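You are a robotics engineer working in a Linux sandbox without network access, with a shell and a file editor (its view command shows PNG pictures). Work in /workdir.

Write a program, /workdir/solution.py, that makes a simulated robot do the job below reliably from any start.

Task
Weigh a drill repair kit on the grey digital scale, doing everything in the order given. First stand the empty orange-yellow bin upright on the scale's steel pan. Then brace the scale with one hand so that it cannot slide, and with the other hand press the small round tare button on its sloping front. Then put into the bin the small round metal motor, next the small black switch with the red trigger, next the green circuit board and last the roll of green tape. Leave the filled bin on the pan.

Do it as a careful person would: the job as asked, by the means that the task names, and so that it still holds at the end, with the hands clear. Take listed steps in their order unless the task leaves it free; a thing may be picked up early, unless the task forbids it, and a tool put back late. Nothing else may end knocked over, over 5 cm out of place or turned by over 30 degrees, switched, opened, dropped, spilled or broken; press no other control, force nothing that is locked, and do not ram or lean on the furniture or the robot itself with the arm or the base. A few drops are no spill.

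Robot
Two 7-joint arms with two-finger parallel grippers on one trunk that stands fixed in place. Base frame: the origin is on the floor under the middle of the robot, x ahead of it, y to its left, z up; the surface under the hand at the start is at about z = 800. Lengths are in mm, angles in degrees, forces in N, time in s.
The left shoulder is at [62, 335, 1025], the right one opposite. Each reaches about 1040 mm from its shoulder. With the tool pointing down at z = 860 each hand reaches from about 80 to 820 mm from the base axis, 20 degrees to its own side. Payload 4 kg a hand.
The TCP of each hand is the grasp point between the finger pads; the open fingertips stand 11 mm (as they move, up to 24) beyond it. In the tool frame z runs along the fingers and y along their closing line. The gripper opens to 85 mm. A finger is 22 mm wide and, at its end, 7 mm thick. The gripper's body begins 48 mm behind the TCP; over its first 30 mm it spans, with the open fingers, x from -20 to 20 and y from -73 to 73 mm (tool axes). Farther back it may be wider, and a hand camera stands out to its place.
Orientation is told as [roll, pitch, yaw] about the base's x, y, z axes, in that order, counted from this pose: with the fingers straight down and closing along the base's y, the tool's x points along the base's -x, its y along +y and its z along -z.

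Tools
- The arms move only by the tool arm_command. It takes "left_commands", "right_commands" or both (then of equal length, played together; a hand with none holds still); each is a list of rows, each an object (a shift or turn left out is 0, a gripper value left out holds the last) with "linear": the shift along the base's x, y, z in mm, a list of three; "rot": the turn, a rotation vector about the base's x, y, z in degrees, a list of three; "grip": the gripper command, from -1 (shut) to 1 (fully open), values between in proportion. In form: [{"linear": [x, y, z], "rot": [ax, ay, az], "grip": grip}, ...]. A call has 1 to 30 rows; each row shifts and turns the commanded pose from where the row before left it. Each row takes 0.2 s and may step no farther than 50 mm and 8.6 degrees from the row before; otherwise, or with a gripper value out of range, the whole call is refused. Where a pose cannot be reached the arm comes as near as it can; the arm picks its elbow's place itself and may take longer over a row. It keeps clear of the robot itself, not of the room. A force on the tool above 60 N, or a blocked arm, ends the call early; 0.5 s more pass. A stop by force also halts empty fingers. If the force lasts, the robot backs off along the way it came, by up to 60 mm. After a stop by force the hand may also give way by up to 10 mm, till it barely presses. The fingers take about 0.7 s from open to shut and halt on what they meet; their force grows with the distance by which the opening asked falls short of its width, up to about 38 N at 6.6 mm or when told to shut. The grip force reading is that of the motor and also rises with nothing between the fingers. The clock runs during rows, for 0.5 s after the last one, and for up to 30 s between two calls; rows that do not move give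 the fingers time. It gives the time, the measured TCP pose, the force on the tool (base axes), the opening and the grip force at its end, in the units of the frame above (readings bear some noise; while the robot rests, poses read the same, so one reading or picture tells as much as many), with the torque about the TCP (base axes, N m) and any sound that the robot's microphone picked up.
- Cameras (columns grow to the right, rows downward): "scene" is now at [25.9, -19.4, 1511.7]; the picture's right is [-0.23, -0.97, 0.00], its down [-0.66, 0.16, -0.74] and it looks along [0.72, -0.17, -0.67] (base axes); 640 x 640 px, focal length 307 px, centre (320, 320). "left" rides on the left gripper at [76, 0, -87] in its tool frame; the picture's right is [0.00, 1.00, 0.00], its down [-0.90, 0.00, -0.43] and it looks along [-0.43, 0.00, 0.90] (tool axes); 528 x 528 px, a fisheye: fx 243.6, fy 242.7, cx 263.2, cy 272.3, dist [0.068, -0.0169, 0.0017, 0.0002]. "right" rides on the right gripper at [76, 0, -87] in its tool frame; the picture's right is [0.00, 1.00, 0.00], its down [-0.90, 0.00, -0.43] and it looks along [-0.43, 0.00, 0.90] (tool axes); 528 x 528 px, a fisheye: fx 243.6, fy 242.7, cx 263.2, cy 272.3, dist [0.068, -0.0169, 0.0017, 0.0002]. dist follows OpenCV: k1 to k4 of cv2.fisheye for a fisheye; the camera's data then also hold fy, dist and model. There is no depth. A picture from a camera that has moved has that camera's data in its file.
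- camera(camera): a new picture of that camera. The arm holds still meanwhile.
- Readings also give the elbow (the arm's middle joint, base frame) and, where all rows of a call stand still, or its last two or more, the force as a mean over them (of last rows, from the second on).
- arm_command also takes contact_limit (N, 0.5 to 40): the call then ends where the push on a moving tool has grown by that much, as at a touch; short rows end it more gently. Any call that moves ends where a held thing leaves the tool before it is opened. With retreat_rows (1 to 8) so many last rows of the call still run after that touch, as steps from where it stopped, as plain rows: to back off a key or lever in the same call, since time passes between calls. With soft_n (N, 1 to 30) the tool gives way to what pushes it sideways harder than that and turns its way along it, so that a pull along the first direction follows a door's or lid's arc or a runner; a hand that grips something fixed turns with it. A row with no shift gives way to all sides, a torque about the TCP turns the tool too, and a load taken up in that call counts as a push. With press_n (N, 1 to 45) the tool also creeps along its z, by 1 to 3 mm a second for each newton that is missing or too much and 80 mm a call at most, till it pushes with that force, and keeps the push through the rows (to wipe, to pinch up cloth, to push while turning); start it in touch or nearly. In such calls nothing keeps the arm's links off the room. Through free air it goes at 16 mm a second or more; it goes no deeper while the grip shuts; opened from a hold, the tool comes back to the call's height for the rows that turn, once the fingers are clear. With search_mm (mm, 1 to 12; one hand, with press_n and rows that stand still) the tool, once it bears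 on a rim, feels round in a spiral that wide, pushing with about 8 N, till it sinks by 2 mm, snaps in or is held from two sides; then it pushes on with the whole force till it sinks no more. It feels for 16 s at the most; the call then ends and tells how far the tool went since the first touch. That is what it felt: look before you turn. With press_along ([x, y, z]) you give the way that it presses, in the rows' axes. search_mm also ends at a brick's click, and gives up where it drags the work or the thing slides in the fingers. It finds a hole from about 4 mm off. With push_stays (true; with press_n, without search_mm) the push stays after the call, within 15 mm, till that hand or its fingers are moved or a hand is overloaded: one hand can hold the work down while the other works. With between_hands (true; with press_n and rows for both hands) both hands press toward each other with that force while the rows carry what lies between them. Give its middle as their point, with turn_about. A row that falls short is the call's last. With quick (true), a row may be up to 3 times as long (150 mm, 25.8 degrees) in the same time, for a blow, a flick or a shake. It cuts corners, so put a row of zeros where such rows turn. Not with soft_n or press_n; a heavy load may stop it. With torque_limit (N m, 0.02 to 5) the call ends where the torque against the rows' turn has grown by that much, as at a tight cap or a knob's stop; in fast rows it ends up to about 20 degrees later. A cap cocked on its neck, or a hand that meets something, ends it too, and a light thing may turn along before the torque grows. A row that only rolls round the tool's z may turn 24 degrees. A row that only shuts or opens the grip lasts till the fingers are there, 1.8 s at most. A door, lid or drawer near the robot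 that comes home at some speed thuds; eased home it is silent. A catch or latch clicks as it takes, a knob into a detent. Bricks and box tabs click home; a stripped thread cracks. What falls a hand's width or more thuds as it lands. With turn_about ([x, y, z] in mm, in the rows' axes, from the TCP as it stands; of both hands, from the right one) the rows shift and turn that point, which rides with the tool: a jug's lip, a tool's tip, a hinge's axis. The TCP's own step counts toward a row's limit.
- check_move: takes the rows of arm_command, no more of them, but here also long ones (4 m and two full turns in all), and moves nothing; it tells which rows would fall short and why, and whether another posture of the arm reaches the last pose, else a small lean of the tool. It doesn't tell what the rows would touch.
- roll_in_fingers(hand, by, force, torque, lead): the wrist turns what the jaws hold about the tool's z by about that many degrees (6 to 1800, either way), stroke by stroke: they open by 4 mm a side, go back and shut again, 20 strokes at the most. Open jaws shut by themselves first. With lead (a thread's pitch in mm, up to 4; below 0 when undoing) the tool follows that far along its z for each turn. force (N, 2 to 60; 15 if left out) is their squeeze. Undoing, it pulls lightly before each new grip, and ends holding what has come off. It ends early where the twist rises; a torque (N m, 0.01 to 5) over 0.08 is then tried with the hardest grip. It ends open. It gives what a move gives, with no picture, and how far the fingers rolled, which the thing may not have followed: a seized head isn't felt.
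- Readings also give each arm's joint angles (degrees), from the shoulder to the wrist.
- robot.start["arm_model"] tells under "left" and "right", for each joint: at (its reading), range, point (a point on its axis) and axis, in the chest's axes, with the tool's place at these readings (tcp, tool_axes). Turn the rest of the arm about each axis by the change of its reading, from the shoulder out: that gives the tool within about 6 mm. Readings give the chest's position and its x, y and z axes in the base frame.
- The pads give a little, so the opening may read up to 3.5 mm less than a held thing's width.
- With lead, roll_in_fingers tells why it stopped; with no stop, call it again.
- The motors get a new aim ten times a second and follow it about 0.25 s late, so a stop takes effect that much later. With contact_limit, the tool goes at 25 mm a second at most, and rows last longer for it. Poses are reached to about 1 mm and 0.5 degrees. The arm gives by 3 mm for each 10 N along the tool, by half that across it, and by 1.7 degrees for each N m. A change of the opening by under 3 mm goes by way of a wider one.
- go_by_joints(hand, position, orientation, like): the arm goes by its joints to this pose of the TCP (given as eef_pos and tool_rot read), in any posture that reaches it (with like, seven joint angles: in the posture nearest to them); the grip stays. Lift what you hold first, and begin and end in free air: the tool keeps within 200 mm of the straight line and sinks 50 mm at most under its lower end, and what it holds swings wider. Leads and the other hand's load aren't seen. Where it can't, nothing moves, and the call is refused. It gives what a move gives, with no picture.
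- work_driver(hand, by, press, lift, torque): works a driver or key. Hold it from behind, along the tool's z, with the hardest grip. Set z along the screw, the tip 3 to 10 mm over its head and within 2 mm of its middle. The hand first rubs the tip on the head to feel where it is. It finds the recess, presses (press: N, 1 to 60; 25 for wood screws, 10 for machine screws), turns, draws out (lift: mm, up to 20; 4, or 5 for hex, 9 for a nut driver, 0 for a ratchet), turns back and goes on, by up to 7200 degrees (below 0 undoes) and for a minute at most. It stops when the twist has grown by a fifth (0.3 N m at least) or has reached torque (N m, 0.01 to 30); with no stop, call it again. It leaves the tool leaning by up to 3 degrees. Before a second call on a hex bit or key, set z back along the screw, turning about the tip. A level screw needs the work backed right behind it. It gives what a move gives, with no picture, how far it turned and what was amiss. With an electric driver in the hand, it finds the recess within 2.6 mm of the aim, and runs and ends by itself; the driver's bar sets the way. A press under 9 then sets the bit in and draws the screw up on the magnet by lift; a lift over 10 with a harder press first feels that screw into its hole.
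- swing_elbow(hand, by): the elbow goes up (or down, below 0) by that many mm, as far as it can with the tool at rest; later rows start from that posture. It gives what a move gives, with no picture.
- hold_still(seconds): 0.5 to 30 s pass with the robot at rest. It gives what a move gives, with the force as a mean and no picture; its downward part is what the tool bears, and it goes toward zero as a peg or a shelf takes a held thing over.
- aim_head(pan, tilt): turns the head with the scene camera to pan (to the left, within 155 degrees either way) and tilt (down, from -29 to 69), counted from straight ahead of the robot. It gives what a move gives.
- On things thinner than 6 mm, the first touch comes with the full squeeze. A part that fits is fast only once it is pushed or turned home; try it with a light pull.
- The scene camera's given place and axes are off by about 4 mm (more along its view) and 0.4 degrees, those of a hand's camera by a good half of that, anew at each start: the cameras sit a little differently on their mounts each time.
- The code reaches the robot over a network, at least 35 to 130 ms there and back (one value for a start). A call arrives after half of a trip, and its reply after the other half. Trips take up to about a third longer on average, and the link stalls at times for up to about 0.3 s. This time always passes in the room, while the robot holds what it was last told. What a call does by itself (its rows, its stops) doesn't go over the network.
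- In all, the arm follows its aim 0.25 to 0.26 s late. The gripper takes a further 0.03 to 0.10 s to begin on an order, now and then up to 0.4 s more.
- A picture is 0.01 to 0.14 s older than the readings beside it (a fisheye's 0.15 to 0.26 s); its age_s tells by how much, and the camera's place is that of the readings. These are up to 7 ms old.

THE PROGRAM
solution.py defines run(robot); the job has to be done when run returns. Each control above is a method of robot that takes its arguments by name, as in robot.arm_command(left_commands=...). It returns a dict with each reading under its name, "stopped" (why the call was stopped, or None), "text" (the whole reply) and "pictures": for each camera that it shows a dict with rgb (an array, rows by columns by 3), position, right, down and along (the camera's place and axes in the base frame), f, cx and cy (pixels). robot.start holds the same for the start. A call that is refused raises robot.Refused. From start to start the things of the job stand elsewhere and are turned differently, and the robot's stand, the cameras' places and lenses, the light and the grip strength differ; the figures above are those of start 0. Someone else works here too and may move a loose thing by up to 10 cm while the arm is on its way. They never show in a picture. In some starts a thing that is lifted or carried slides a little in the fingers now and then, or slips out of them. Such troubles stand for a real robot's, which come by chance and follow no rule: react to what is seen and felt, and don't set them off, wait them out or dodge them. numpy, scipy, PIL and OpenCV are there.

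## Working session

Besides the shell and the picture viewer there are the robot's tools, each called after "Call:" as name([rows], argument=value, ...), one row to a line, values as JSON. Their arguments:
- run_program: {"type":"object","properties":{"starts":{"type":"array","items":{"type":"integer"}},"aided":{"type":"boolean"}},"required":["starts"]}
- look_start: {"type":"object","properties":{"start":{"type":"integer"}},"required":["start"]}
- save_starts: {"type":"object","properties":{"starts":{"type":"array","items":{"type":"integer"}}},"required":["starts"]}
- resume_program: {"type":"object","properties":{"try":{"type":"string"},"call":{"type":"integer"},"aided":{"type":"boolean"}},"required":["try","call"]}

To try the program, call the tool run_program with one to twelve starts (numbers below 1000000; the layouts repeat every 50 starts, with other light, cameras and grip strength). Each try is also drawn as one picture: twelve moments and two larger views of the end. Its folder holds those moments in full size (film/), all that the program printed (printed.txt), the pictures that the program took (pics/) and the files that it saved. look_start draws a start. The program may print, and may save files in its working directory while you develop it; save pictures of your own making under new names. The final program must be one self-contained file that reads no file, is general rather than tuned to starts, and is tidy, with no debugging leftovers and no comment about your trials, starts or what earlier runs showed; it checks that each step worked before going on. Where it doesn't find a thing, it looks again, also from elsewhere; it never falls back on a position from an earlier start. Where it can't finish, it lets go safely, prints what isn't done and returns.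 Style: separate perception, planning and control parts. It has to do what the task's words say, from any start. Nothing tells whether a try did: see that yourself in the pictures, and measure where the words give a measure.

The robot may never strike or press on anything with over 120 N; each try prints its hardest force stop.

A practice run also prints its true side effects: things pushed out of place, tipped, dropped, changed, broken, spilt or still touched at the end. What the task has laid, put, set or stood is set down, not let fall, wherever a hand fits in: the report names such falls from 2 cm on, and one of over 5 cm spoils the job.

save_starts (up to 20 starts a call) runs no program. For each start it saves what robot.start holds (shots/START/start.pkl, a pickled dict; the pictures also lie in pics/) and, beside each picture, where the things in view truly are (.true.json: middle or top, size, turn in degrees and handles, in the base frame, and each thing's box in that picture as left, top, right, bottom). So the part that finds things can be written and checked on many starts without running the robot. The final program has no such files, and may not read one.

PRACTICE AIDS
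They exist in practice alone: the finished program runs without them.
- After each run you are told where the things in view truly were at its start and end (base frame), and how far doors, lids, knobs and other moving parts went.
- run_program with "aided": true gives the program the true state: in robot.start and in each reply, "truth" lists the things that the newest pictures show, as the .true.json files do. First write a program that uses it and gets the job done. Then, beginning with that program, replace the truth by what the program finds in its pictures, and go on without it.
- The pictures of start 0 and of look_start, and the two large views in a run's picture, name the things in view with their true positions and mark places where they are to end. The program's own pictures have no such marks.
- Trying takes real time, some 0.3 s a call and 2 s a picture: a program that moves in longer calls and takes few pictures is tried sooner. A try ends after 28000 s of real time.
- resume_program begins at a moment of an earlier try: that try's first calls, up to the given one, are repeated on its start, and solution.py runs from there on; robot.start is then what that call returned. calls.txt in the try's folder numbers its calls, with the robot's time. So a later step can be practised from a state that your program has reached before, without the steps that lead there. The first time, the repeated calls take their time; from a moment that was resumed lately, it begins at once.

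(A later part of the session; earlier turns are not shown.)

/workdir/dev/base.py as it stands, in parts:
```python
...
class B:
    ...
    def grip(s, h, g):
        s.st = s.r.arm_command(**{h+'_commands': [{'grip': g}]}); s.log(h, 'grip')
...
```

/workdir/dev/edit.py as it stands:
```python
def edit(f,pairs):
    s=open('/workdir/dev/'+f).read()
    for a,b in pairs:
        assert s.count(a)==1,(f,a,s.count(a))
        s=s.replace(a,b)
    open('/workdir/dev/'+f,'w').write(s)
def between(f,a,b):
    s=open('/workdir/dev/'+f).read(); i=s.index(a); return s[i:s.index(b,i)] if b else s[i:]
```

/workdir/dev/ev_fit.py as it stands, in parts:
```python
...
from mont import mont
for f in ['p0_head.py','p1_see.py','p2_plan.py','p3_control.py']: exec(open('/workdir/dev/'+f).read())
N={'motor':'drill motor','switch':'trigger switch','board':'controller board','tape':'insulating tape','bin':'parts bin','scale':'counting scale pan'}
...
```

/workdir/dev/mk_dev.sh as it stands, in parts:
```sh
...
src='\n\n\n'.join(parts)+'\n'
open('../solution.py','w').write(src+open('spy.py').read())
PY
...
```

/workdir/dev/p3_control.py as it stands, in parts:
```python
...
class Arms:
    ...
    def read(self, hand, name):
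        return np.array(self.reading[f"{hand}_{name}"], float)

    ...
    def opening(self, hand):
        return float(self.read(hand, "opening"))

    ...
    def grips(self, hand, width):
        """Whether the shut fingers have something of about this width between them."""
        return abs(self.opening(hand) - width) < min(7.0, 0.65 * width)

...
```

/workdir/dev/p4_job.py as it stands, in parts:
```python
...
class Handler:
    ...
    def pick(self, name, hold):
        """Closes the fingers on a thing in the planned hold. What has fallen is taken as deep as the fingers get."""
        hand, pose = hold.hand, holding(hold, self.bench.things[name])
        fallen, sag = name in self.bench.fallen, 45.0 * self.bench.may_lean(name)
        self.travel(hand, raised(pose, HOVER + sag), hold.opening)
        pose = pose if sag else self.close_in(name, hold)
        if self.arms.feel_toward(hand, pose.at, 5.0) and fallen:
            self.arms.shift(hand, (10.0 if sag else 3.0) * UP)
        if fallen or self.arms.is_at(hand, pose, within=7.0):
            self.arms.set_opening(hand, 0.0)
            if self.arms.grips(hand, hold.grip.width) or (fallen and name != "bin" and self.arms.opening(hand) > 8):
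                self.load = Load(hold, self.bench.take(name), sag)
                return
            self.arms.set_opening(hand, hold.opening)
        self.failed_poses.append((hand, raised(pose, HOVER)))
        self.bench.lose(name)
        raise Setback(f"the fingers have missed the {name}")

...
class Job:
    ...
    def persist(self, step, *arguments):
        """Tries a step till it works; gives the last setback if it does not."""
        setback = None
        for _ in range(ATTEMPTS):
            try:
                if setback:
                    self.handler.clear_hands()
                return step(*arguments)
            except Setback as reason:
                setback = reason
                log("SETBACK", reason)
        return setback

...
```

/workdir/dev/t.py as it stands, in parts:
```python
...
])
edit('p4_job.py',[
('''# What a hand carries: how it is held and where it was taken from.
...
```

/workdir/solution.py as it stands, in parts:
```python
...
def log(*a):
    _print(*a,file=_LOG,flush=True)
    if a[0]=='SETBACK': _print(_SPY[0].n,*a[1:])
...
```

```bash
cd /workdir/dev; cat p1_see.py
```

```text
# =====================================================================================
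# Perception: each thing is drawn as the camera would see it and compared with the picture
# =====================================================================================

# Rough colours of the materials, which only serve to draw the edges that are expected between them.
COLOURS = {"bench": (110, 110, 110), "orange": (240, 150, 30), "green": (50, 150, 70), "red": (210, 40, 40),
           "gold": (210, 180, 110), "dark": (35, 35, 35), "plate": (170, 170, 170), "fins": (170, 170, 170),
           "hole": (50, 50, 50), "metal": (190, 190, 190), "steel": (70, 70, 70), "iron": (60, 60, 60),
           "shine": (170, 170, 170), "paint": (170, 170, 170), "shade": (150, 150, 150), "pan": (250, 250, 250)}
MATERIALS = list(COLOURS)
TELLING = {"orange", "green", "red", "gold"}

# Scores of a match: enough for most things, for small round grey ones, for the scale, and beyond doubt.
FOUND, GREY_FOUND, SCALE_FOUND, SURE = 0.42, 0.52, 0.33, 0.58
# The share of that score which will do for a fallen thing, as it may lean on something.
LENIENT = 0.78


def ramp(value, start, end):
    return np.clip((value - start) / (end - start), 0.0, 1.0).astype(np.float32)


def blurred(image, sigma):
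    return cv2.GaussianBlur(image, (0, 0), sigma)


class Picture:
    """One picture with its camera, and the pixels of it that neither the lens's rim nor the robot hides."""

    def __init__(self, data, robot_balls):
        self.rgb, self.eye = np.ascontiguousarray(data["rgb"], np.uint8), np.array(data["position"], float)
        self.axes = np.array([data["right"], data["down"], data["along"]], float)
        self.focal, self.centre = np.array([data["f"], data.get("fy", data["f"])]), np.array([data["cx"], data["cy"]])
        self.dist, self.only_changes = data.get("dist"), False
        self.clear = np.full(self.rgb.shape[:2], 255, np.uint8)
        if self.dist is not None:
            rows, columns = np.indices(self.clear.shape)
            self.clear[np.hypot(columns - self.centre[0], rows - self.centre[1]) > 1.13 * self.focal[0]] = 0
        self.hide(robot_balls)

    def hide(self, balls):
        """Marks what lies behind these balls as unseen."""
        ranges = np.linalg.norm(balls[:, :3] - self.eye, axis=1)
        ahead = (balls[:, :3] - self.eye) @ self.axes[2] > 0.3 * ranges
        for pixel, radius in zip(self.project(balls[ahead, :3]), (self.focal[0] * (balls[:, 3] + 1.5) / ranges)[ahead]):
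            cv2.circle(self.clear, pixel.round().astype(int).tolist(), int(radius + 1), 0, -1)
        self.clear = cv2.morphologyEx(self.clear, cv2.MORPH_OPEN, np.ones((11, 11), np.uint8))

    def changes_since(self, earlier):
        """This picture of the head camera with all hidden that looked the same in an earlier one."""
        pixels = np.dstack(np.indices(self.clear.shape)[::-1])
        pixels = earlier.project(self.point_at(pixels)).astype(np.float32)
        before, seen = (cv2.remap(image, pixels, None, cv2.INTER_LINEAR) for image in (earlier.rgb, earlier.clear))
        ratio = np.log((blurred(self.rgb.astype(np.float32), 1.5) + 30) / (blurred(before.astype(np.float32), 1.5) + 30))
        changed = blurred(np.abs(ratio - np.median(ratio, axis=(0, 1))).max(axis=2), 2.0) > 0.1
        changed &= cv2.erode(seen & self.clear, np.ones((15, 15), np.uint8)) > 0
        changes = copy.copy(self)
        changes.clear, changes.only_changes = self.clear * cv2.dilate(changed.astype(np.uint8), np.ones((19, 19), np.uint8)), True
        return changes

    def point_at(self, pixels):
        """Points a metre ahead of the head camera that are seen at these pixels."""
        return self.eye + 1000 * (self.axes[2] + (pixels - self.centre) / self.focal @ self.axes[:2])

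    def project(self, points):
        seen = (points - self.eye) @ self.axes.T
        off_axis = np.hypot(seen[..., 0], seen[..., 1]) + 1e-9
        angle = np.arctan2(off_axis, seen[..., 2])
        if self.dist is None:
            spread = np.tan(np.minimum(angle, 1.5))
        else:
            spread = angle * np.polyval([*self.dist[::-1], 1.0], angle ** 2)
        return seen[..., :2] * (spread / off_axis)[..., None] * self.focal + self.centre

    def cast(self, points, height):
        """Where the lines of sight through the points meet a level plane."""
        sight = np.asarray(points) - self.eye
        return self.eye + sight * (height - self.eye[2]) / np.minimum(sight[..., 2:], -1.0)

    def faces(self, point):
        """Whether a point lies well within the camera's field and is looked down on."""
        sight = unit(point - self.eye)
        return sight @ self.axes[2] > 0.45 and sight[2] < -0.4

    def shows(self, thing):
        """Whether the greater part of a thing would be in view."""
        pixels = self.project(thing.to_base(footprint(thing.shape)[:, :3] + thing.shape.face * UP))
        return cv2.remap(self.clear, pixels[None].astype(np.float32), None, cv2.INTER_NEAREST).mean() > 0.6 * 255

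    def pixel_size(self, point):
        return np.linalg.norm(point - self.eye) / self.focal[0]

    def from_above(self, middle, half, grain):
        """The picture laid flat on the level plane through `middle` (rows along x), and how far each cell is seen."""
        steps = grain * np.arange(-int(half / grain), int(half / grain) + 1)
        points = middle + np.stack(np.broadcast_arrays(steps[:, None], steps, 0.0), axis=-1)
        pixels = self.project(points).astype(np.float32)
        coarser = grain / self.pixel_size(middle)
        rgb = cv2.remap(blurred(self.rgb, 0.4 * coarser) if coarser > 1.3 else self.rgb, pixels, None, cv2.INTER_LINEAR)
        return rgb.astype(np.float32), cv2.remap(self.clear, pixels, None, cv2.INTER_NEAREST).astype(np.float32) / 255

    def bench_colour(self, middle, half):
        """The usual grey around a place, which gives the picture's brightness and colour cast there."""
        rgb, seen = self.from_above(middle, half, half / 30)
        greys = rgb[(seen > 0) & (np.ptp(rgb, axis=2) < 0.4 * rgb.max(axis=2))]
        if len(greys) < 50:
            return np.full(3, 110.0, np.float32)
        order = np.argsort(greys.sum(axis=1))
        return greys[order[len(order) // 2:3 * len(order) // 4]].mean(axis=0)


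def edge_field(rgb, softness):
    """Edges as two maps, the cosine and sine of twice their direction, and their steepness."""
    shades = blurred(np.log(rgb + 40.0), softness)
    dx, dy = (cv2.Sobel(shades, cv2.CV_32F, *order, scale=softness / 8) for order in ((1, 0), (0, 1)))
    xx, yy, xy = (dx * dx).mean(axis=2), (dy * dy).mean(axis=2), (dx * dy).mean(axis=2)
    power = xx + yy
    return np.dstack([xx - yy, 2 * xy]) / (0.5 * power + blurred(power, 2.5 * softness) + 0.012 ** 2)[..., None], np.sqrt(power)


def material_maps(rgb, bench, steepness, softness):
    """For each material, how much each cell looks like it, from 0 to 1."""
    red, green, blue = np.moveaxis(rgb * (bench.mean() / bench) ** 0.7, 2, 0)
    light, floor = (red + green + blue) / (3 * bench.mean()), 0.25 * bench.mean()
    maps = {"green": ramp((green - np.maximum(red, blue)) / (green + floor), 0.03, 0.15),
            "red": ramp((red - green - 2 * np.maximum(green - blue, 0)) / (red + floor), 0.1, 0.3),
            "gold": ramp((np.minimum(red, green) - blue) / (red + floor), 0.06, 0.18) * ramp(red / (green + 1), 0.75, 0.95)}
    warmth = (np.minimum(red, 2 * green) - blue) / (red + floor) * (1 + ramp(rgb[..., 1], 170, 230))
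    maps["orange"] = ramp(warmth, 0.25, 0.45) * (1 - maps["red"]) * ramp(red / (green + 1), 0.85, 0.95)
    grey = 1 - np.maximum.reduce([maps["green"], maps["red"], maps["orange"]])
    busy = ramp(blurred(steepness, 2.5 * softness), 0.012, 0.04)
    unlike_bench = np.maximum(busy, ramp(np.abs(np.log(light + 0.01)), 0.15, 0.5))
    maps.update(dark=grey * ramp(light, 0.9, 0.6), plate=grey * ramp(light, 0.5, 0.9), fins=grey * unlike_bench,
                hole=1 - maps["green"], metal=grey * unlike_bench, steel=unlike_bench, shine=ramp(light, 0.7, 1.3),
                iron=grey * ramp(rgb.mean(axis=2) / (blurred(rgb.mean(axis=2), 4 * softness + 2) + 1), 1.15, 0.85))
    maps["bench"] = np.maximum(grey * ramp(light, 0.35, 0.6) * ramp(steepness, 0.06, 0.02), maps["orange"])
    return maps


def draw(picture, thing, half, grain, middle):
    """The thing as it would look in the flat view about `middle`: a map of materials and one of colours."""
    count = int(half / grain)
    labels = np.zeros((2 * count + 1, 2 * count + 1), np.uint8)
    colours = np.full(labels.shape + (3,), COLOURS["bench"], np.uint8)
    for block in thing.shape.looks:
        cells = (picture.cast(thing.to_base(np.vstack(block.rings())), middle[2]) - middle)[:, 1::-1] / grain + count
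        cells = np.clip(16 * cells, -1e6, 1e6).round().astype(np.int32)
        faces = [(cells, block.side)] + ([] if block.form == "roller" else [(cells[len(cells) // 2:], block.top)])
        for corners, material in faces:
            hull = cv2.convexHull(corners)
            cv2.fillConvexPoly(labels, hull, MATERIALS.index(material), cv2.LINE_8, 4)
            cv2.fillConvexPoly(colours, hull, COLOURS[material], cv2.LINE_8, 4)
    return labels, colours.astype(np.float32)


def peaks_of(values):
    """The cells of a map that stand out from their surroundings, the highest first."""
    peaks = np.argwhere(values == cv2.dilate(values, np.ones((9, 9), np.uint8)))
    return peaks[np.argsort(-values[tuple(peaks.T)])]


def matches(picture, guess, reach, turns, grain, bench):
    """The best few fits of a shape within `reach` of a guess, turned from it by one of `turns`, with their scores."""
    shape = guess.shape
    middle = guess.at + shape.face * UP
    outline = picture.cast(guess.to_base(np.vstack([ring for block in shape.looks for ring in block.rings()])), middle[2])
    softness = max(0.8, 0.6 * picture.pixel_size(middle) / grain)
    margin = int(2 * softness + 5 / grain) + 1
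    half = min(np.linalg.norm(outline - middle, axis=1).max(), 330.0) + (margin + 2) * grain
    count = int(reach / grain)
    rgb, seen = picture.from_above(middle, (int(half / grain) + count + 0.5) * grain, grain)
    edges, steepness = edge_field(rgb, softness)
    maps = material_maps(rgb, bench, steepness, softness)
    if shape is BIN:
        maps["bench"] = 1 - maps["orange"]
        edges = edge_field(np.dstack([200 * maps["orange"]] * 3), softness)[0] / 2 + edges / 2
    elif shape is SCALE:
        maps, seen = {}, seen * (blurred(maps["orange"], 2) < 0.1)
    seen = cv2.erode(seen, np.ones((3, 3), np.uint8))

    def mean_over(weights, values, doubt):
        total = float(weights.sum())
        return (cv2.matchTemplate(*values, cv2.TM_CCORR) + 0.1 * total * doubt) / (
            cv2.matchTemplate(seen, weights, cv2.TM_CCORR) + 0.1 * total)

    scores = []
    for turn in turns:
        labels, colours = draw(picture, Thing(shape, guess.at, guess.yaw + turn), half, grain, middle)
        lines = edge_field(colours, softness)[0]
        terms = {"edges": mean_over(np.linalg.norm(lines, axis=2), (edges * seen[..., None], lines), 0.0)}
        body = (labels > 0).astype(np.uint8)
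        around = cv2.dilate(body, np.ones((2 * margin + 1,) * 2, np.uint8)) - cv2.dilate(body, np.ones((3, 3), np.uint8))
        for index in np.unique(labels):
            if MATERIALS[index] in maps:
                region = ((labels == index) if index else around).astype(np.float32)
                terms[MATERIALS[index]] = mean_over(region, (maps[MATERIALS[index]] * seen, region), 0.2)
        logs = [np.log(np.maximum(term, 0.02)) for term in terms.values()]
        scores.append(np.exp((logs[0] + np.mean(logs[1:] or logs, axis=0)) / 2))
    best, turn = np.max(scores, axis=0), np.take(turns, np.argmax(scores, axis=0))
    return [Thing(shape, guess.at + [grain * (i - count), grain * (j - count), 0.0], guess.yaw + turn[i, j], float(best[i, j]))
            for i, j in peaks_of(best)[:5]]


def fit(picture, guess, reach, bench, swing=180.0):
    """Matches a shape near a guess, turned by up to `swing` either way: coarsely and, if that is promising, finely."""
    size = size_of(guess.shape)
    fine = max(size / 90, 0.6 * picture.pixel_size(guess.at), 0.8)
    coarse = max(fine, size / 30, min(size / 12, 2.5))
    swing = min(swing, guess.shape.period / 2)
    step = min(np.degrees(2.8 * coarse / size), swing)
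    turns = np.linspace(-swing, swing, 2 * int(np.ceil(swing / step)) + 1) if swing else [0.0]
    found = matches(picture, guess, reach, turns, coarse, bench)[0]
    for grain, share in ((coarse, 0.33), (fine, 0.11)):
        if found.score > 0.25:
            found = matches(picture, found, 3.5 * grain, np.unique(step * share * np.arange(-2, 3)), grain, bench)[0]
    return found


def telling_colours(shape):
    return TELLING & {block.top for block in shape.looks}


def coloured_places(picture, shape, middle, radius, bench):
    """Guesses within `radius` of a point on a level surface: where the shape's colours meet, the best first."""
    size, colours = size_of(shape), telling_colours(shape)
    grain = max(3.0, size / 12)
    rgb, seen = picture.from_above(middle + 0.7 * shape.face * UP, radius + size, grain)
    maps = material_maps(rgb, bench, np.zeros_like(seen), 1.0)
    presence = np.prod([blurred(maps[name] * seen, 0.5 * size / grain) for name in colours], axis=0) ** (1 / len(colours))
    if shape is not BIN:
        presence -= blurred(presence, size / grain)
    shifts = [grain * (peak - len(presence) // 2) for peak in peaks_of(presence)[:200] if presence[tuple(peak)] > 0.01]
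    return [Thing(shape, middle + [*shift, 0.0], 0.0) for shift in shifts if np.hypot(*shift) < radius]


def outlined_places(picture, shape, middle, radius, bench):
    """Guesses for a shape without a telling colour: its matches all over the surface, the best first."""
    reach = max(0.14 * (picture.eye[2] - middle[2] - shape.face), 20.0)
    steps = 2 * reach * np.arange(-np.ceil(radius / reach / 2), np.ceil(radius / reach / 2) + 1)
    turns = [0.0] if shape.period <= 90 else np.arange(0.0, shape.period, 30.0)
    tiles = [middle + [x, y, 0.0] for x, y in itertools.product(steps, steps) if np.hypot(x, y) < radius + reach / 2]
    found = [thing for tile in tiles if picture.faces(tile) for thing in
             matches(picture, Thing(shape, tile, 0.0), reach + 3, turns, max(2.5, picture.pixel_size(tile)), bench)]
    return sorted(found, key=lambda thing: -thing.score)


def covers(thing, point, margin=0.0):
    """Whether a point lies over or under a thing, give or take a margin."""
    return any(beside(np.asarray(point)[None], prism)[0][0] < margin for prism in thing.prisms())


def may_rest(picture, guess, scale, others):
    """Whether a thing could be seen resting at this place on the pan or the bench, where nothing like it is known."""
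    colours = telling_colours(guess.shape)
    alike = [thing for thing in others if not colours or colours & telling_colours(thing.shape)]
    if not picture.shows(guess) or any(covers(thing, guess.at) for thing in alike if thing.on_bench() == guess.on_bench()):
        return False
    if not guess.on_bench():
        return bool(np.all(np.abs(scale.to_own(guess.at)[:2]) < PAN_HALF + 40))
    sight = [picture.cast(guess.at + 15 * UP, TABLE + height) for height in (15, 50, PAN_HEIGHT)]
    leaning = -70.0 if guess.shape is BIN else 0.0
    return guess.at[0] > 150 and scale.to_own(guess.at)[0] < 330 and not any(covers(scale, point, leaning) for point in sight)


def best_of(things, share=1.0):
    """The best of the matches that reach this share of the score that is enough, or None."""
    return max((thing for thing in things if thing and thing.score > (GREY_FOUND if thing.shape is MOTOR else share * FOUND)),
               key=lambda thing: thing.score, default=None)


def find(picture, shapes, middle, radius, scale, others, share=1.0):
    """The thing within `radius` of a point on a level surface, resting in one of these shapes; or None."""
    bench, found = picture.bench_colour(middle, max(radius, 200.0)), []
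    for shape in shapes:
        guesses = (coloured_places if telling_colours(shape) else outlined_places)(picture, shape, middle, radius, bench)
        for guess in itertools.islice((guess for guess in guesses if may_rest(picture, guess, scale, others)), 4):
            seen = fit(picture, guess, 0.8 * size_of(shape) + 8, bench)
            if may_rest(picture, seen, scale, others):
                found.append(seen)
                if seen.score > SURE:
                    return seen
    return best_of(found, share)


def find_in_place(picture, before):
    """The best match of a thing close to where it was."""
    seen = fit(picture, before, 18.0, picture.bench_colour(before.at, 200.0), 45.0 if is_round(before.shape) else 20.0)
    return turned_least(seen, before)


def find_again(picture, before, shapes, scale, others, share=1.0):
    """A thing that was seen before: at its place, or else not far from it; or None."""
    seen = best_of([find_in_place(picture, before)], share)
    rival = None if seen and seen.score > SURE else find(picture, shapes, before.at, 140.0, scale, others, share)
    return turned_least(rival, before) if rival and not (seen and seen.score > 0.92 * rival.score) else seen


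def turned_least(seen, before):
    """Of the turns in which a thing looks the same, the one nearest to what it had before."""
    if seen.shape is not before.shape:
        return seen
    period = seen.shape.period
    turn = 0.0 if is_round(seen.shape) else (seen.yaw - before.yaw + period / 2) % period - period / 2
    return Thing(seen.shape, seen.at, before.yaw + turn, seen.score)


def distance_between(one, another):
    """How far a thing's outline has moved between two sightings."""
    if one.shape is not another.shape:
        return np.inf
    return np.linalg.norm(one.at - another.at) + np.radians(abs(wrap(one.yaw - another.yaw))) * size_of(one.shape) / 2


def stands_still(picture, thing):
    """Whether a thing is still at its place, as far as a view of a part of it tells."""
    seen = find_in_place(picture, thing)
    return seen.score > 0.45 and distance_between(thing, seen) < 7


def find_newcomer(picture, bin_, contents):
    """The middle of a patch on the bin's floor that is neither bin, glare nor part of its known contents; or None."""
    grain, middle = 2.0, bin_.at + 12 * UP
    rgb, seen = picture.from_above(middle, 124.0, grain)
    strange = seen * (1 - material_maps(rgb, picture.bench_colour(bin_.at, 200.0), np.zeros_like(seen), 1.0)["orange"]) > 0.5
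    cells = middle + grain * np.dstack([*np.indices(seen.shape) - len(seen) // 2, np.zeros_like(seen)])
    for height in (middle[2], bin_.at[2] + BIN_HEIGHT):
        strange &= np.all(np.abs(bin_.to_own(picture.cast(cells, height))[..., :2]) < BIN_HALF - 6, axis=-1)
    for thing in contents:
        known = draw(picture, thing, 124.0, grain, middle)[0]
        strange &= cv2.dilate(known, np.ones((7, 7), np.uint8)) == 0
    strange = cv2.morphologyEx(strange.astype(np.uint8), cv2.MORPH_OPEN, np.ones((5, 5), np.uint8))
    patches = cv2.connectedComponents(strange)[1]
    areas = grain ** 2 * np.bincount(patches[rgb[..., 0] < 235], minlength=2)[1:]
    return cells[patches == 1 + areas.argmax()].mean(axis=0) - 9 * UP if areas.max() > 400 else None


def lit_digits(picture):
    """Patches of bright, greenish writing on a dark ground, each as its pixels; the clearest first."""
    rgb = picture.rgb.astype(np.float32)
    ground = cv2.morphologyEx(rgb[..., 1], cv2.MORPH_OPEN, np.ones((7, 7), np.uint8))
    greenish = blurred(rgb[..., 1] - (rgb[..., 0] + rgb[..., 2]) / 2, 1.5)
    lit = ((rgb[..., 1] > 1.8 * ground + 45) & (greenish > 5) & (picture.clear > 0)).astype(np.uint8)
    count, patches = cv2.connectedComponents(cv2.dilate(lit, np.ones((3, 7), np.uint8)))
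    patches = [np.argwhere((patches == i) & (lit > 0)) for i in range(1, count)]
    return [patch[:, ::-1] for patch in sorted(patches, key=lambda patch: -greenish[tuple(patch.T)].sum()) if len(patch) > 8]


def find_scale(picture):
    """The scale, sought under each lit display that the head camera's picture shows; or None."""
    displays = []
    for patch in lit_digits(picture):
        display = picture.cast(picture.point_at(patch.mean(axis=0)), TABLE + DIGITS[2])
        displays += [display] if 550 < np.hypot(*display[:2]) < 1400 else []
    found = []
    for display, yaw in itertools.product(displays[:3], range(-60, 61, 20)):
        guess = Thing(SCALE, display - turned(DIGITS, yaw), yaw)
        found += matches(picture, guess, 60.0, (-7, 0, 7), 7.0, picture.bench_colour(guess.at, 300.0))
    return find_scale_again(picture, max(found, key=lambda thing: thing.score), 20.0) if found else None


def find_scale_again(picture, before, reach):
    seen = fit(picture, before, reach, picture.bench_colour(before.at, 300.0), 5.0 + reach / 8)
    return seen if seen.score > SCALE_FOUND else None


def find_button(picture, scale):
    """How far the tare button is from where the scale's pose puts it; or None."""
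    guess = Thing(KEY, scale.to_base([*BUTTON[:2], 0.0]), scale.yaw)
    seen = fit(picture, guess, 22.0, picture.bench_colour(guess.at, 200.0), 0.0)
    return seen.at - guess.at if seen.score > GREY_FOUND else None


def display_width(picture, scale):
    """The width of the writing on the scale's display, or None if it is not seen."""
    ends = picture.project(scale.to_base(DIGITS + np.outer([1, -1], [0.0, 50.0, 0.0])))
    along = ends[1] - ends[0]
    lit = [patch for patch in lit_digits(picture) if np.linalg.norm(patch.mean(axis=0) - ends.mean(axis=0)) < 0.5 * np.linalg.norm(along)]
    return 100.0 * np.ptp(np.vstack(lit) @ along) / (along @ along) if lit else None
```

```bash
cd /workdir/dev; cat p2_plan.py; cat spy.py x_slip.py
```

```text
# =====================================================================================
# Planning: reach, clearance, grips, places and paths
# =====================================================================================

BARRED = 1e4
TILTS = (0, 10, 20, 27, 34, 41, 48, 55, -10, -20)
HOVER = 90.0
RELEASE_PLAY = 10.0
RELAY_GAIN = 16.0

# A way to hold a thing: the grip, the hand's heading in the thing's frame, its tilt and the opening to arrive with.
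Hold = namedtuple("Hold", "hand grip turn tilt opening cost")


def home(hand):
    """Where a hand waits: out of the scene camera's view of the bench and looking down on it."""
    return ToolPose(np.array([330.0, 370.0 * SIDE[hand], 1200.0]), -15.0 * SIDE[hand], 15.0)


def other(hand):
    return HANDS[1 - HANDS.index(hand)]


def raised(pose, by):
    return pose._replace(at=pose.at + by * UP)


def above(value, limit):
    return np.maximum(value - limit, 0.0)


def posture(hand, pose):
    """Joint angles with the elbow up, and the places of elbow and wrist."""
    axes = tool_axes(pose.heading, pose.tilt)
    wrist = pose.at - HAND_LENGTH * axes[..., 2]
    arm = wrist - shoulder(hand)
    span = np.clip(np.linalg.norm(arm, axis=-1, keepdims=True), UPPER_ARM - FOREARM + 1, UPPER_ARM + FOREARM - 0.1)
    hinge = unit(np.cross(UP, arm))
    along = (UPPER_ARM ** 2 - FOREARM ** 2 + span ** 2) / (2 * span)
    upper = unit(arm) * along + np.cross(unit(arm), hinge) * np.sqrt(UPPER_ARM ** 2 - along ** 2)
    fore, fingers = unit(arm - upper), axes[..., 2]
    bend = unit(np.cross(fore, fingers))

    def angle(start, end, about):
        return np.degrees(np.arctan2(np.sum(np.cross(start, end) * about, -1), np.sum(start * end, -1)))

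    side = SIDE[hand]
    joints = [-side * np.degrees(np.arctan2(arm[..., 1], arm[..., 0])), angle(UP, unit(upper), hinge),
              0.0 * span[..., 0], angle(unit(upper), fore, hinge), side * angle(hinge, bend, fore),
              angle(fore, fingers, bend), side * angle(bend, -axes[..., 1], fingers)]
    return np.stack(joints, axis=-1), shoulder(hand) + upper, wrist


def strain(hand, pose):
    """How awkward a pose is; BARRED where the arm cannot reach it, swings out beside the bench or meets the other."""
    joints, _, wrist = posture(hand, pose)
    span = np.linalg.norm(wrist - shoulder(hand), axis=-1)
    twist, bend, roll = np.abs(joints[..., 4]), joints[..., 5], np.abs(joints[..., 6])
    outward = SIDE[hand] * wrist[..., 1] - np.maximum(SIDE[hand] * pose.at[..., 1], 335.0)
    apart = np.min([np.linalg.norm((wrist - part)[..., :2], axis=-1) for part in (home(other(hand)).at, shoulder(other(hand)))], axis=0)
    cost = ((above(span, 700) / 18) ** 2 + (above(300, span) / 30) ** 2 + (above(twist, 50) / 30) ** 2
            + (above(30, bend) / 12) ** 2 + (above(bend, 100) / 8) ** 2 + (above(roll, 90) / 45) ** 2
            + (above(outward, 40) / 40) ** 2 + (above(np.abs(joints[..., 0]), 40) / 15) ** 2 + (above(260, apart) / 20) ** 2)
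    barred = (span > 731) | (span < 256) | (twist > 125) | (bend > 113) | (roll > 166) | (outward > 110) | (apart < 185)
    return cost + BARRED * barred


def strain_with_hover(hand, pose):
    return np.maximum(strain(hand, pose), strain(hand, raised(pose, HOVER)))


def placed(balls, pose):
    """Balls of the tool frame in the base frame, for one pose or an array of them."""
    axes = tool_axes(pose.heading, pose.tilt)
    centres = np.asarray(pose.at)[..., None, :] + balls[:, :3] @ np.swapaxes(axes, -1, -2)
    return np.concatenate([centres, np.broadcast_to(balls[:, 3:], centres.shape[:-1] + (1,))], axis=-1)


def beside(balls, prism):
    """How far the balls' centres are from a prism's outline (below 0 inside it), and its top's height next to them."""
    x, y, yaw, half_x, half_y, radius, rise, top = (prism[..., i, None] for i in range(8))
    dx, dy, cos, sin = balls[..., 0] - x, balls[..., 1] - y, np.cos(np.radians(yaw)), np.sin(np.radians(yaw))
    along = dx * cos + dy * sin
    u, v = np.abs(along) - (half_x - radius), np.abs(dy * cos - dx * sin) - (half_y - radius)
    flat = np.sqrt(np.maximum(u, 0) ** 2 + np.maximum(v, 0) ** 2) + np.minimum(np.maximum(u, v), 0) - radius
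    return flat, (top + rise * np.clip(along - half_x, -2 * half_x, 0) if np.any(rise) else top)


def gap(balls, prism):
    """Least distance between a set of balls and a prism, which is taken to reach down to the floor."""
    flat, top = beside(balls, prism)
    over = balls[..., 2] - top
    distance = np.sqrt(np.maximum(flat, 0) ** 2 + np.maximum(over, 0) ** 2) + np.minimum(np.maximum(flat, over), 0)
    return np.min(distance - balls[..., 3], axis=-1)


def least_gap(balls, prisms):
    """Least distance from each set of balls to any of the prisms; beyond 30 mm it is not told apart."""
    flat = balls.reshape(-1, balls.shape[-2], 4)
    low, high = flat.min(axis=0), flat.max(axis=0)
    sweep = np.column_stack([(low + high)[:, :2] / 2, low[:, 2], low[:, 3]])
    spread = np.linalg.norm((high - low)[:, :2], axis=1) / 2
    least = np.full(balls.shape[:-2], 30.0)
    for prism in prisms:
        away, top = beside(sweep, prism)[0] - spread, prism[7]
        near = np.maximum(away, sweep[:, 2] - top) - sweep[:, 3] < 30
        if near.any():
            least = np.minimum(least, gap(balls[..., near, :], prism))
    return least


def crowding(clearance):
    """Cost of passing something with so little room."""
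    return (above(12.0, clearance) / 4) ** 2 + 2.5 * above(6.0, clearance) + 10 * above(1.0, clearance)


def footprint(shape):
    """The foot of a shape as balls without radius, in its own frame."""
    bulk = shape.bulk[0]
    ring, middle = bulk.rings()[0], np.array([bulk.x, bulk.y, 0.0])
    if bulk.form != "drum":
        ring = np.vstack([np.linspace(a, b, 6, endpoint=False) for a, b in zip(ring, np.roll(ring, 1, 0))])
    points = np.vstack([ring, (ring[::3] + middle) / 2, middle])
    return np.column_stack([points, np.zeros(len(points))])


def grip_pose(grip, turn, tilt, at, yaw):
    """The tool's pose that holds a thing standing at `at`, turned by `yaw`."""
    lean = np.radians(tilt)[..., None]
    tip_height = grip.tips + 11.0 * np.abs(np.sin(lean))
    ahead = np.maximum(grip.z - tip_height, 0) * np.tan(lean) - tip_reach(grip.width) * np.sin(lean)
    own = [grip.x, grip.y, 0.0] + (tip_height + tip_reach(grip.width) * np.cos(lean)) * UP + ahead * level(turn)
    return ToolPose(at + turned(own, yaw), np.add(yaw, turn), tilt)


def holding(hold, thing):
    return grip_pose(hold.grip, hold.turn, hold.tilt, thing.at, thing.yaw)


def load_balls(hold, shape):
    """The foot of a held thing as balls in the tool frame."""
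    pose, foot = grip_pose(hold.grip, hold.turn, hold.tilt, np.zeros(3), 0.0), footprint(shape)
    return np.column_stack([(foot[:, :3] - pose.at) @ tool_axes(pose.heading, pose.tilt), foot[:, 3]])


def back_of_bench(scale, things):
    """Prisms for what stands tall: the scale's mast, and whatever lies behind the things and beside the scale."""
    depth = max([20.0] + [scale.to_own(thing.to_base(footprint(thing.shape)[:, :3]))[:, 0].max() + 25
                          for thing in things if thing.on_bench()])
    return scale.prisms(MAST + [Block(depth + 200, -730, 200, 500, 0, 320), Block(400, 0, 200, 900, 0, 900)])


def plan_scale_view(scale):
    """A hand and its pose for a close look at the scale."""
    views = [(hand, ToolPose(scale.to_base([-back, 0.0, 260.0]), scale.yaw + turn, 35.0), back / 200 + abs(turn) / 30)
             for hand in HANDS for back in (200.0, 260.0, 320.0) for turn in (-30.0, 0.0, 30.0)]
    return min(views, key=lambda view: strain(*view[:2]) + view[2])[:2]


def plan_bin_view(hand, bin_, heading, tilt):
    """A pose, much like the given one, from which the hand's camera sees the bin beyond the fingers."""
    over = bin_.at + (215 if bin_.on_bench() else 145) * UP
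    views = [ToolPose(over + (nearer - 50 - 1.8 * tilt) * level(heading + turn), heading + turn, tilt)
             for nearer in (0.0, -30.0, 30.0, -60.0, 60.0, 100.0) for turn in (0.0, -25.0, 25.0)]
    return min(views, key=lambda view: above(strain(hand, view), 4.0))


def possible_holds(thing, obstacles, plays=(24.0, 13.0)):
    """The ways to pick a thing up, with either play of the fingers; of the turns about a round thing only the best."""
    holds = []
    for grip in thing.shape.grips:
        around = obstacles
        if thing.shape is BIN:
            across = bin_walls(BIN_HEIGHT - 6, BIN_WALL)
            around = np.vstack([obstacles, thing.prisms(across[:2] if grip.heading == 0 else across[2:])])
        turns = np.arange(0.0, 360.0, 15.0) if grip.heading is None else np.array([0.0, 180.0]) + grip.heading
        turn, tilt = np.meshgrid(turns, TILTS)
        pose = grip_pose(grip, turn, tilt, thing.at, thing.yaw)
        openings = [min(grip.width + play, FULL_OPENING) for play in plays]
        room = np.array([1.5 * i + crowding(least_gap(placed(hand_balls(opening), pose), around))
                         for i, opening in enumerate(openings)])
        shallow = (grip.tips - thing.shape.grips[0].tips) / 3
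        for hand in HANDS:
            cost = room.min(axis=0) + strain_with_hover(hand, pose) + (tilt / 22) ** 2 + (tilt < 0) + shallow
            usable = cost < BARRED
            if grip.heading is None:
                usable &= np.arange(len(turns)) == cost.argmin(axis=1)[:, None]
            holds += [Hold(hand, grip, turn[i], tilt[i], openings[room.argmin(axis=0)[i]], cost[i])
                      for i in zip(*np.nonzero(usable))]
    return sorted(holds, key=lambda hold: hold.cost)


def pan_margin(scale, at, yaw):
    """How far the corners of the bin, at one place or at many, stay inside the pan's edge."""
    corners = np.asarray(at)[..., None, :] + turned(BIN.bulk[0].rings()[0], np.asarray(yaw)[..., None])
    return (PAN_HALF - np.abs(scale.to_own(corners)[..., :2])).min(axis=(-1, -2))


def pan_places(scale):
    """Places for the bin wholly on the pan, each with the cost of filling it there."""
    yaws = np.concatenate([np.arange(-25.0, 26.0, 5.0) + 90, [-4.0, 0.0, 4.0]])
    x, y, yaw = (a.ravel() for a in np.meshgrid([0.0, -12.0, -24.0, -32.0], [-24.0, -12.0, 0.0, 12.0, 24.0], yaws))
    at, yaw = scale.to_base(np.column_stack([x, y, np.full(len(x), PAN_HEIGHT)])), yaw + scale.yaw
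    margin = pan_margin(scale, at, yaw)
    filling = np.min([strain_with_hover(hand, ToolPose(at + 30 * UP + 15 * level(yaw + way), yaw + way, tilt))
                      + (tilt / 11) ** 2 for hand in HANDS for way in (-90, 90) for tilt in range(0, 50, 4)], axis=0)
    cost = filling + (np.hypot(x, y) / 25) ** 2 + (above(20.0, margin) / 6) ** 2
    keep = margin > 6
    return np.tile(at[keep], (2, 1)), np.concatenate([yaw[keep], yaw[keep] + 180]), np.tile(cost[keep], 2)


def plan_bin(bin_, holds, scale):
    """The hold and the place on the pan that suit each other best, or None. A bin on the pan is turned little."""
    at, yaw, place_cost = pan_places(scale)
    if not bin_.on_bench():
        place_cost = place_cost + (wrap(yaw - bin_.yaw) / 15) ** 2
    best, best_cost = None, BARRED
    for hold in holds:
        if hold.cost + place_cost.min() > best_cost:
            break
        off_middle = abs(hold.grip.x if hold.grip.heading == 0 else hold.grip.y)
        pose = grip_pose(hold.grip, hold.turn, hold.tilt, at, yaw)
        cost = hold.cost + (off_middle / 25) ** 2 + place_cost + strain_with_hover(hold.hand, pose)
        if cost.min() < best_cost:
            cost = cost + crowding(least_gap(placed(hand_balls(30.0), pose), scale.prisms(MAST)) - 10)
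            i = cost.argmin()
            if cost[i] < best_cost:
                best, best_cost = (hold, Thing(BIN, at[i], yaw[i])), cost[i]
    return best


def bin_reach(holds, bin_):
    """Headings of the hand over the bin, and the cost of each hold with each of them."""
    headings = bin_.yaw + np.arange(0.0, 360.0, 22.5)
    askew = 1.5 * (np.arange(len(headings)) % 4 != 0)
    return headings, np.reshape([hold.cost + askew + strain_with_hover(hold.hand, grip_pose(
        hold.grip, hold.turn, hold.tilt, bin_.at, headings - hold.turn)) for hold in holds], (-1, len(headings)))


def plan_relay(part, holds, bin_, scale, obstacles):
    """For a part that no hold takes to the bin well: a hold and a better place on the bench; or None."""
    best, best_cost = None, bin_reach(holds, bin_)[1].min(initial=BARRED) - RELAY_GAIN
    start, front = np.array([*part.at[:2], TABLE]), scale.to_base([-290.0, 0.0, 0.0])
    for share, turn in itertools.product((0.0, 0.25, 0.5, 0.75, 1.0), np.arange(0.0, 360.0, 30.0)):
        place = Thing(part.shape, start + share * (front - start), part.yaw + turn)
        for hold in holds[:40:3]:
            cost = hold.cost + share + strain_with_hover(hold.hand, holding(hold, place))
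            if cost < best_cost:
                balls = np.vstack([hand_balls(hold.opening), load_balls(hold, part.shape)])
                cost += crowding(least_gap(placed(balls, holding(hold, place)), obstacles) - 8)
                if cost < best_cost:
                    cost += bin_reach(possible_holds(place, obstacles), bin_)[1].min(initial=BARRED)
                    if cost < best_cost:
                        best, best_cost = (hold, place), cost
                    break
    return best


class Spots:
    """The ways to set one part down in the bin, with the room that the part and the hand then take."""

    def __init__(self, shape, holds, bin_, obstacles):
        bulk = shape.bulk[0]
        spare = BIN_HALF - BIN_WALL - min(bulk.half_x, bulk.half_y) - 4.5
        x, y = np.meshgrid(*(np.linspace(-half, half, int(half / 2.8) + 1) for half in spare))
        grid = bin_.to_base(np.column_stack([x.ravel(), y.ravel(), np.full(x.size, BIN_WALL)]))
        ways, costs = [], []
        for hold, yaw in self.promising(holds, bin_):
            at = grid - turned([bulk.x, bulk.y, 0.0], yaw)
            pose = grip_pose(hold.grip, hold.turn, hold.tilt, at, yaw)
            balls = np.vstack([hand_balls(hold.grip.width + RELEASE_PLAY), load_balls(hold, shape)])
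            clearance = least_gap(placed(balls, pose).astype(np.float32), obstacles.astype(np.float32))
            ways.append((hold, balls, at, yaw))
            costs.append(hold.cost + strain_with_hover(hold.hand, pose) + crowding(clearance))
        self.choices, self.cost, room = [], [], []
        costs = np.reshape(costs, (len(ways), len(grid)))
        for place, ranking in enumerate(np.argsort(costs, axis=0)[:3].T):
            for way in ranking[costs[ranking, place] < min(costs.min(initial=BARRED) + 20, BARRED)]:
                hold, balls, at, yaw = ways[way]
                self.choices.append((hold, Thing(shape, at[place], yaw)))
                self.cost.append(costs[way, place])
                room.append(placed(balls, holding(*self.choices[-1])))
        self.cost, self.room = np.array(self.cost), np.array(room, np.float32)
        self.bodies = np.array([thing.prisms()[0] for _, thing in self.choices], np.float32)

    @staticmethod
    def promising(holds, bin_):
        """Pairs of a hold and the part's turn in the bin: for each heading of the hand, the best few."""
        headings, costs = bin_reach(holds, bin_)
        rank = np.argsort(np.argsort(costs, axis=0), axis=0)
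        order = np.argsort((costs + 0.8 * rank).ravel())[:30]
        return [(holds[i], headings[j] - holds[i].turn) for i, j in zip(*np.unravel_index(order, costs.shape))
                if costs[i, j] < BARRED]


def plan_packing(spots, bin_):
    """One choice for each part, in their order, so that each hand clears the parts laid before."""
    known = {}

    def clash(part, rival, choice):
        if (part, rival, choice) not in known:
            clearance = (gap(spots[part].room, spots[rival].bodies[choice]) if rival < part
                         else gap(spots[rival].room[choice], spots[part].bodies))
            known[part, rival, choice] = crowding(clearance)
        return known[part, rival, choice]

    corners = bin_.to_base(BIN.bulk[0].rings()[0] * 0.6)[:, :2]
    parts, best, best_cost = range(len(spots)), None, np.inf
    for seeds in itertools.permutations(corners, len(spots)):
        chosen = [int(np.argmin(s.cost + np.linalg.norm(s.bodies[:, :2] - seed, axis=1))) for s, seed in zip(spots, seeds)]
        for _, part in itertools.product(range(5), parts):
            chosen[part] = int(np.argmin(spots[part].cost + sum(clash(part, r, chosen[r]) for r in parts if r != part)))
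        cost = sum(spots[p].cost[chosen[p]] + sum(clash(p, r, chosen[r])[chosen[p]] for r in range(p)) for p in parts)
        if cost < best_cost:
            best, best_cost = chosen, cost
    return [s.choices[i] for s, i in zip(spots, best)]


def touch_pose(point, direction, heading, tilt):
    """The pose in which the shut fingertips, coming along `direction`, meet a surface at `point`."""
    axes = tool_axes(heading, tilt)
    lean = direction @ axes
    corner = np.clip(lean[:2] / 0.35, -1, 1) * [9.0, 5.5]
    depth = np.abs(lean[:2]) @ ([11.0, 7.0] - np.abs(corner))
    return ToolPose(point - axes @ [*corner, tip_reach(0.0)] - depth * direction, heading, tilt)


def arm_balls(hand, pose):
    """The shut hand and the forearm as balls in the base frame."""
    _, elbow, wrist = posture(hand, pose)
    forearm = np.column_stack([np.linspace(wrist, elbow, 6), np.full(6, 50.0)])
    return np.vstack([placed(hand_balls(0.0), pose), forearm])


def plan_tare(scale, obstacles):
    """The bracing hand with its pose on the housing, and the other hand's pose on the button; or None."""
    axis = turned(BUTTON_AXIS, scale.yaw)

    def options(hand, points, wanted, weight):
        found = []
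        for point, turn, tilt in itertools.product(points, range(-60, 61, 10), range(0, 64, 7)):
            pose = touch_pose(scale.to_base(point), axis, scale.yaw + turn, tilt)
            fingers = tool_axes(pose.heading, tilt)[:, 2]
            if fingers @ axis > np.cos(np.radians(42)):
                cost = (strain_with_hover(hand, pose) + weight * (1 - fingers @ wanted) + (turn / 40) ** 2
                        + crowding(least_gap(placed(hand_balls(0.0), pose), obstacles) - 6))
                found.append((cost, pose))
        return [option for option in sorted(found, key=lambda option: option[0])[:30] if option[0] < BARRED]

    best, best_cost = None, BARRED
    for hand in HANDS:
        rests = [slope_point(-172.0, y) for y in ((75.0, 110.0) if hand == "left" else (-125.0,))]
        presses = [(cost, pose, arm_balls(other(hand), pose)) for cost, pose in options(other(hand), [BUTTON], axis, 40)]
        for brace_cost, brace in options(hand, rests, -UP, 8):
            balls = arm_balls(hand, brace)[:, None]
            for press_cost, press, others in presses:
                if brace_cost + press_cost < best_cost:
                    apart = np.linalg.norm(balls[..., :3] - others[:, :3], axis=-1) - balls[..., 3] - others[:, 3]
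                    cost = brace_cost + press_cost + (above(60.0, apart.min()) / 12) ** 2
                    if cost < best_cost:
                        best, best_cost = (hand, brace, press), cost
    return best


def plan_path(hand, start, goal, balls, low, tall, keep_low):
    """Poses from start to goal: the wrist swings about the shoulder, over what is low and short of what is tall."""
    ends = []
    for pose in (start, goal):
        arm = posture(hand, pose)[2] - shoulder(hand)
        swing = np.degrees(np.arctan2(arm[1], arm[0]))
        ends.append([swing, np.hypot(*arm[:2]), wrap(pose.heading - swing), pose.tilt, pose.at[2]])
    share = np.linspace(0.0, 1.0, 41)
    swing, radius, turn, tilt, height = (np.array(ends[0]) + share[:, None] * np.subtract(ends[1], ends[0])).T
    if keep_low:
        height[1:-1] = height.min()
    paths = []
    for pull_in in (0.0, 60.0, 120.0, 200.0):
        reach = radius - np.minimum(pull_in * np.sin(np.pi * share), above(radius, 260.0))
        at = shoulder(hand) + reach[:, None] * level(swing) + HAND_LENGTH * tool_axes(swing + turn, tilt)[..., 2]
        at[:, 2] = height
        room = placed(balls, ToolPose(at, swing + turn, tilt))
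        floor = np.full(room.shape[:2], TABLE)
        for prism in low:
            flat, top = beside(room, prism)
            floor = np.where(flat - room[..., 3] < 22, np.maximum(floor, top), floor)
        needed = height + above(floor + 26, room[..., 2] - room[..., 3]).max(axis=1)
        travelled = np.concatenate([[0.0], np.cumsum(np.linalg.norm(np.diff(at[:, :2], axis=0), axis=1))])
        needed = (needed - 1.2 * above(np.abs(travelled[:, None] - travelled), 12.0)).max(axis=1)
        at[:, 2] = np.minimum(np.maximum.accumulate(needed), np.maximum.accumulate(needed[::-1])[::-1])
        clearance = least_gap(placed(balls, ToolPose(at, swing + turn, tilt)), tall)
        paths.append((min(clearance.min(), 25.0, clearance[0] - 3, clearance[-1] - 3), -pull_in, at))
    at = max(paths, key=lambda path: path[:2])[2]
    arm = posture(hand, ToolPose(at, swing + turn, tilt))[2] - shoulder(hand)
    at[1:] -= (above(np.linalg.norm(arm, axis=1), 729.0)[:, None] * level(swing))[1:]
    return [ToolPose(*pose) for pose in zip(at, swing + turn, tilt)] + [goal]



import pickle as _pickle, sys as _sys, time as _time, traceback as _tb
_LOG=open('log.txt','w'); _print=print
def log(*a):
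    _print(*a,file=_LOG,flush=True)
    if a[0]=='SETBACK': _print(_SPY[0].n,*a[1:])
def print(*a):
    log('>>>',*a)
    if not str(a[0]).startswith('The bin stands'): _print(*a)
_SPY=[]; _TRUE={}
class _Spy:
    SHORT={'drill motor':'motor','trigger switch':'switch','controller board':'board','insulating tape':'tape','parts bin':'bin','counting scale pan':'pan','counting scale tare button':'button'}
    def __init__(s, r):
        s.r=r; s.start=r.start; s.Refused=r.Refused; s.n=0; s.meta=[]; s.last=r.start; s.seen={}
    def __getattr__(s, name):
        def call(**kw):
            s.n+=1
            f=_sys._getframe(1); tag=[]
            while f and f.f_code.co_name!='run':
                if f.f_code.co_name not in ('command','call','<listcomp>','<genexpr>','picture','persist','picture_past_load'): tag.append(f.f_code.co_name)
                f=f.f_back
            tag='/'.join(tag[::-1])
            try: out=getattr(s.r,name)(**kw)
            except s.r.Refused as e: print(s.n,tag,'REFUSED',e); raise
            if name=='camera':
                ch=''
                for t in out.get('truth') or []:
                    k=s.SHORT.get(t['name'])
                    if k:
                        _TRUE[k]=t
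                        v=(tuple(t.get('centre') or t.get('top')),t.get('yaw'),t.get('tilt'),t.get('now') if k=='button' else None)
                        if s.seen.get(k)!=v: ch+=f' {k}:{[int(x) for x in v[0]]} y{v[1]} t{v[2]}'+(f' now{v[3]}' if k=='button' else '')
                        s.seen[k]=v
                log(s.n,tag,'PIC',kw['camera'],ch)
                s.meta.append(dict(n=s.n,tag=tag,camera=kw['camera'],truth=out.get('truth'),reading={k:v for k,v in s.last.items() if k not in('pictures','text','truth','arm_model')}))
            else:
                s.last=out
                h=kw.get('hand') or ('left' if 'left_commands' in kw else 'right')
                q=[int(round(x)) for x in out[h+'_joint angles']]
                st=(out['stopped'] or '').split('\n')[0][:90]
                extra=[l for l in out['text'].split('\n') if 'sound' in l or 'heard' in l or 'short' in l]
                log(s.n,tag,h[0].upper(),'t',out['clock'],out[h+'_eef_pos'],[int(round(x)) for x in out[h+'_tool_rot']],'F',out[h+'_ft_force'],'op',out[h+'_opening'],'q',q,st,*[e[:160] for e in extra])
            return out
        return call
_note=Bench.note
def _noted(self,th):
    t=_TRUE.get(th.shape.name); e=''
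    if t: e=f"err {np.round(th.at[:2]-t['centre'][:2],1)} {wrap(th.yaw-t['yaw']):.0f} t{t['tilt']}"
    log('      note',th.shape.name,SHAPES[th.shape.name].index(th.shape),np.round(th.at),round(th.yaw),f's{th.score:.2f}',e); _note(self,th)
Bench.note=_noted
_set=Handler.set_down
def _setdown(self,goal,**kw):
    hold=self.load.hold; feel=self.arms.feel_toward
    def spy(hand,place,force):
        r=feel(hand,place,force); log('      SET',goal.shape.name,r,np.round(self.arms.pose(hand).at-holding(hold,goal).at,1)); return r
    self.arms.feel_toward=spy
    try: return _set(self,goal,**kw)
    finally: del self.arms.feel_toward
Handler.set_down=_setdown
_run=run
def run(robot):
    spy=_Spy(robot); _SPY.append(spy); t0=_time.process_time()
    try: _run(spy)
    except Exception: print(_tb.format_exc())
    log('CPU',_time.process_time()-t0)
    _pickle.dump(spy.meta,open('meta.pkl','wb'))

_DROP=[w for w in _WHICH if w!="stop"]; _go=Handler.go
def _dropping_go(self,hand,goal):
    name=self.load and self.load.hold.hand==hand and self.load.origin.shape.name
    if name in _DROP and goal.at[2]>960:
        _DROP.remove(name); A=self.arms; cmd=A.command
        rng=np.random.default_rng(int(abs(goal.at[0]*71+goal.at[1]*13))+_SEED); share=rng.uniform(*_RANGE)
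        def cut(h,rows,**kw):
            del A.command
            k=max(1,int(share*len(rows))); rows=[dict(r) for r in rows[:k+2]]
            rows[min(k,len(rows)-1)]['grip']=min(1.0,2*(A.opening(h)+(40 if name=='bin' else 20))/85-1)
            cmd(h,rows); A.wait(1.0); z=A.pose(h).at; A.shift(h,45*UP) if name=='bin' else 0; A.set_opening(h,0.0); A.wait(1.0); A.picture(h); t=_TRUE[name]
            print('  drop',name,round(share,2),'hand',np.round(self.bench.scale.to_own(z)).astype(int),'->',np.round(self.bench.scale.to_own(t['centre'])).astype(int),'t',t['tilt'],'y',round(wrap(t['yaw']-self.bench.scale.yaw)))
            return False
        A.command=cut
    return _go(self,hand,goal)
Handler.go=_dropping_go
if "stop" in _WHICH:
    def _stop(self): raise self.arms.robot.Refused("test ends")
    Job.tare=_stop
```

```bash
cd /workdir/dev; mkdir -p bak5; cp p*.py bak5/; python3 - <<'PY'
from edit import *
edit('p4_job.py', [("""            if self.arms.grips(hand, hold.grip.width) or (fallen and name != "bin" and self.arms.opening(hand) > 8):
""", """            width = self.arms.opening(hand)
            askew = 3 < width < 20 if sag else fallen and name != "bin" and width > 8
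            if askew or self.arms.grips(hand, hold.grip.width):
""")])
PY
cat > mk_final.sh <<'EOF'
cd /workdir/dev; python3 - <<'PY'
parts=[open(f).read().strip('\n') for f in ('p0_head.py','p1_see.py','p2_plan.py','p3_control.py','p4_job.py')]
src='\n\n\n'.join(parts)+'\n'
line='                log("SETBACK", reason)\n'
assert src.count(line)==1
open('../solution.py','w').write(src.replace(line,''))
PY
python3 -m py_compile ../solution.py && echo built final
EOF
bash mk_final.sh; grep -n "log(" ../solution.py
```

```text
built final
274:        ratio = np.log((blurred(self.rgb.astype(np.float32), 1.5) + 30) / (blurred(before.astype(np.float32), 1.5) + 30))
334:    shades = blurred(np.log(rgb + 40.0), softness)
352:    unlike_bench = np.maximum(busy, ramp(np.abs(np.log(light + 0.01)), 0.15, 0.5))
417:        logs = [np.log(np.maximum(term, 0.02)) for term in terms.values()]
```

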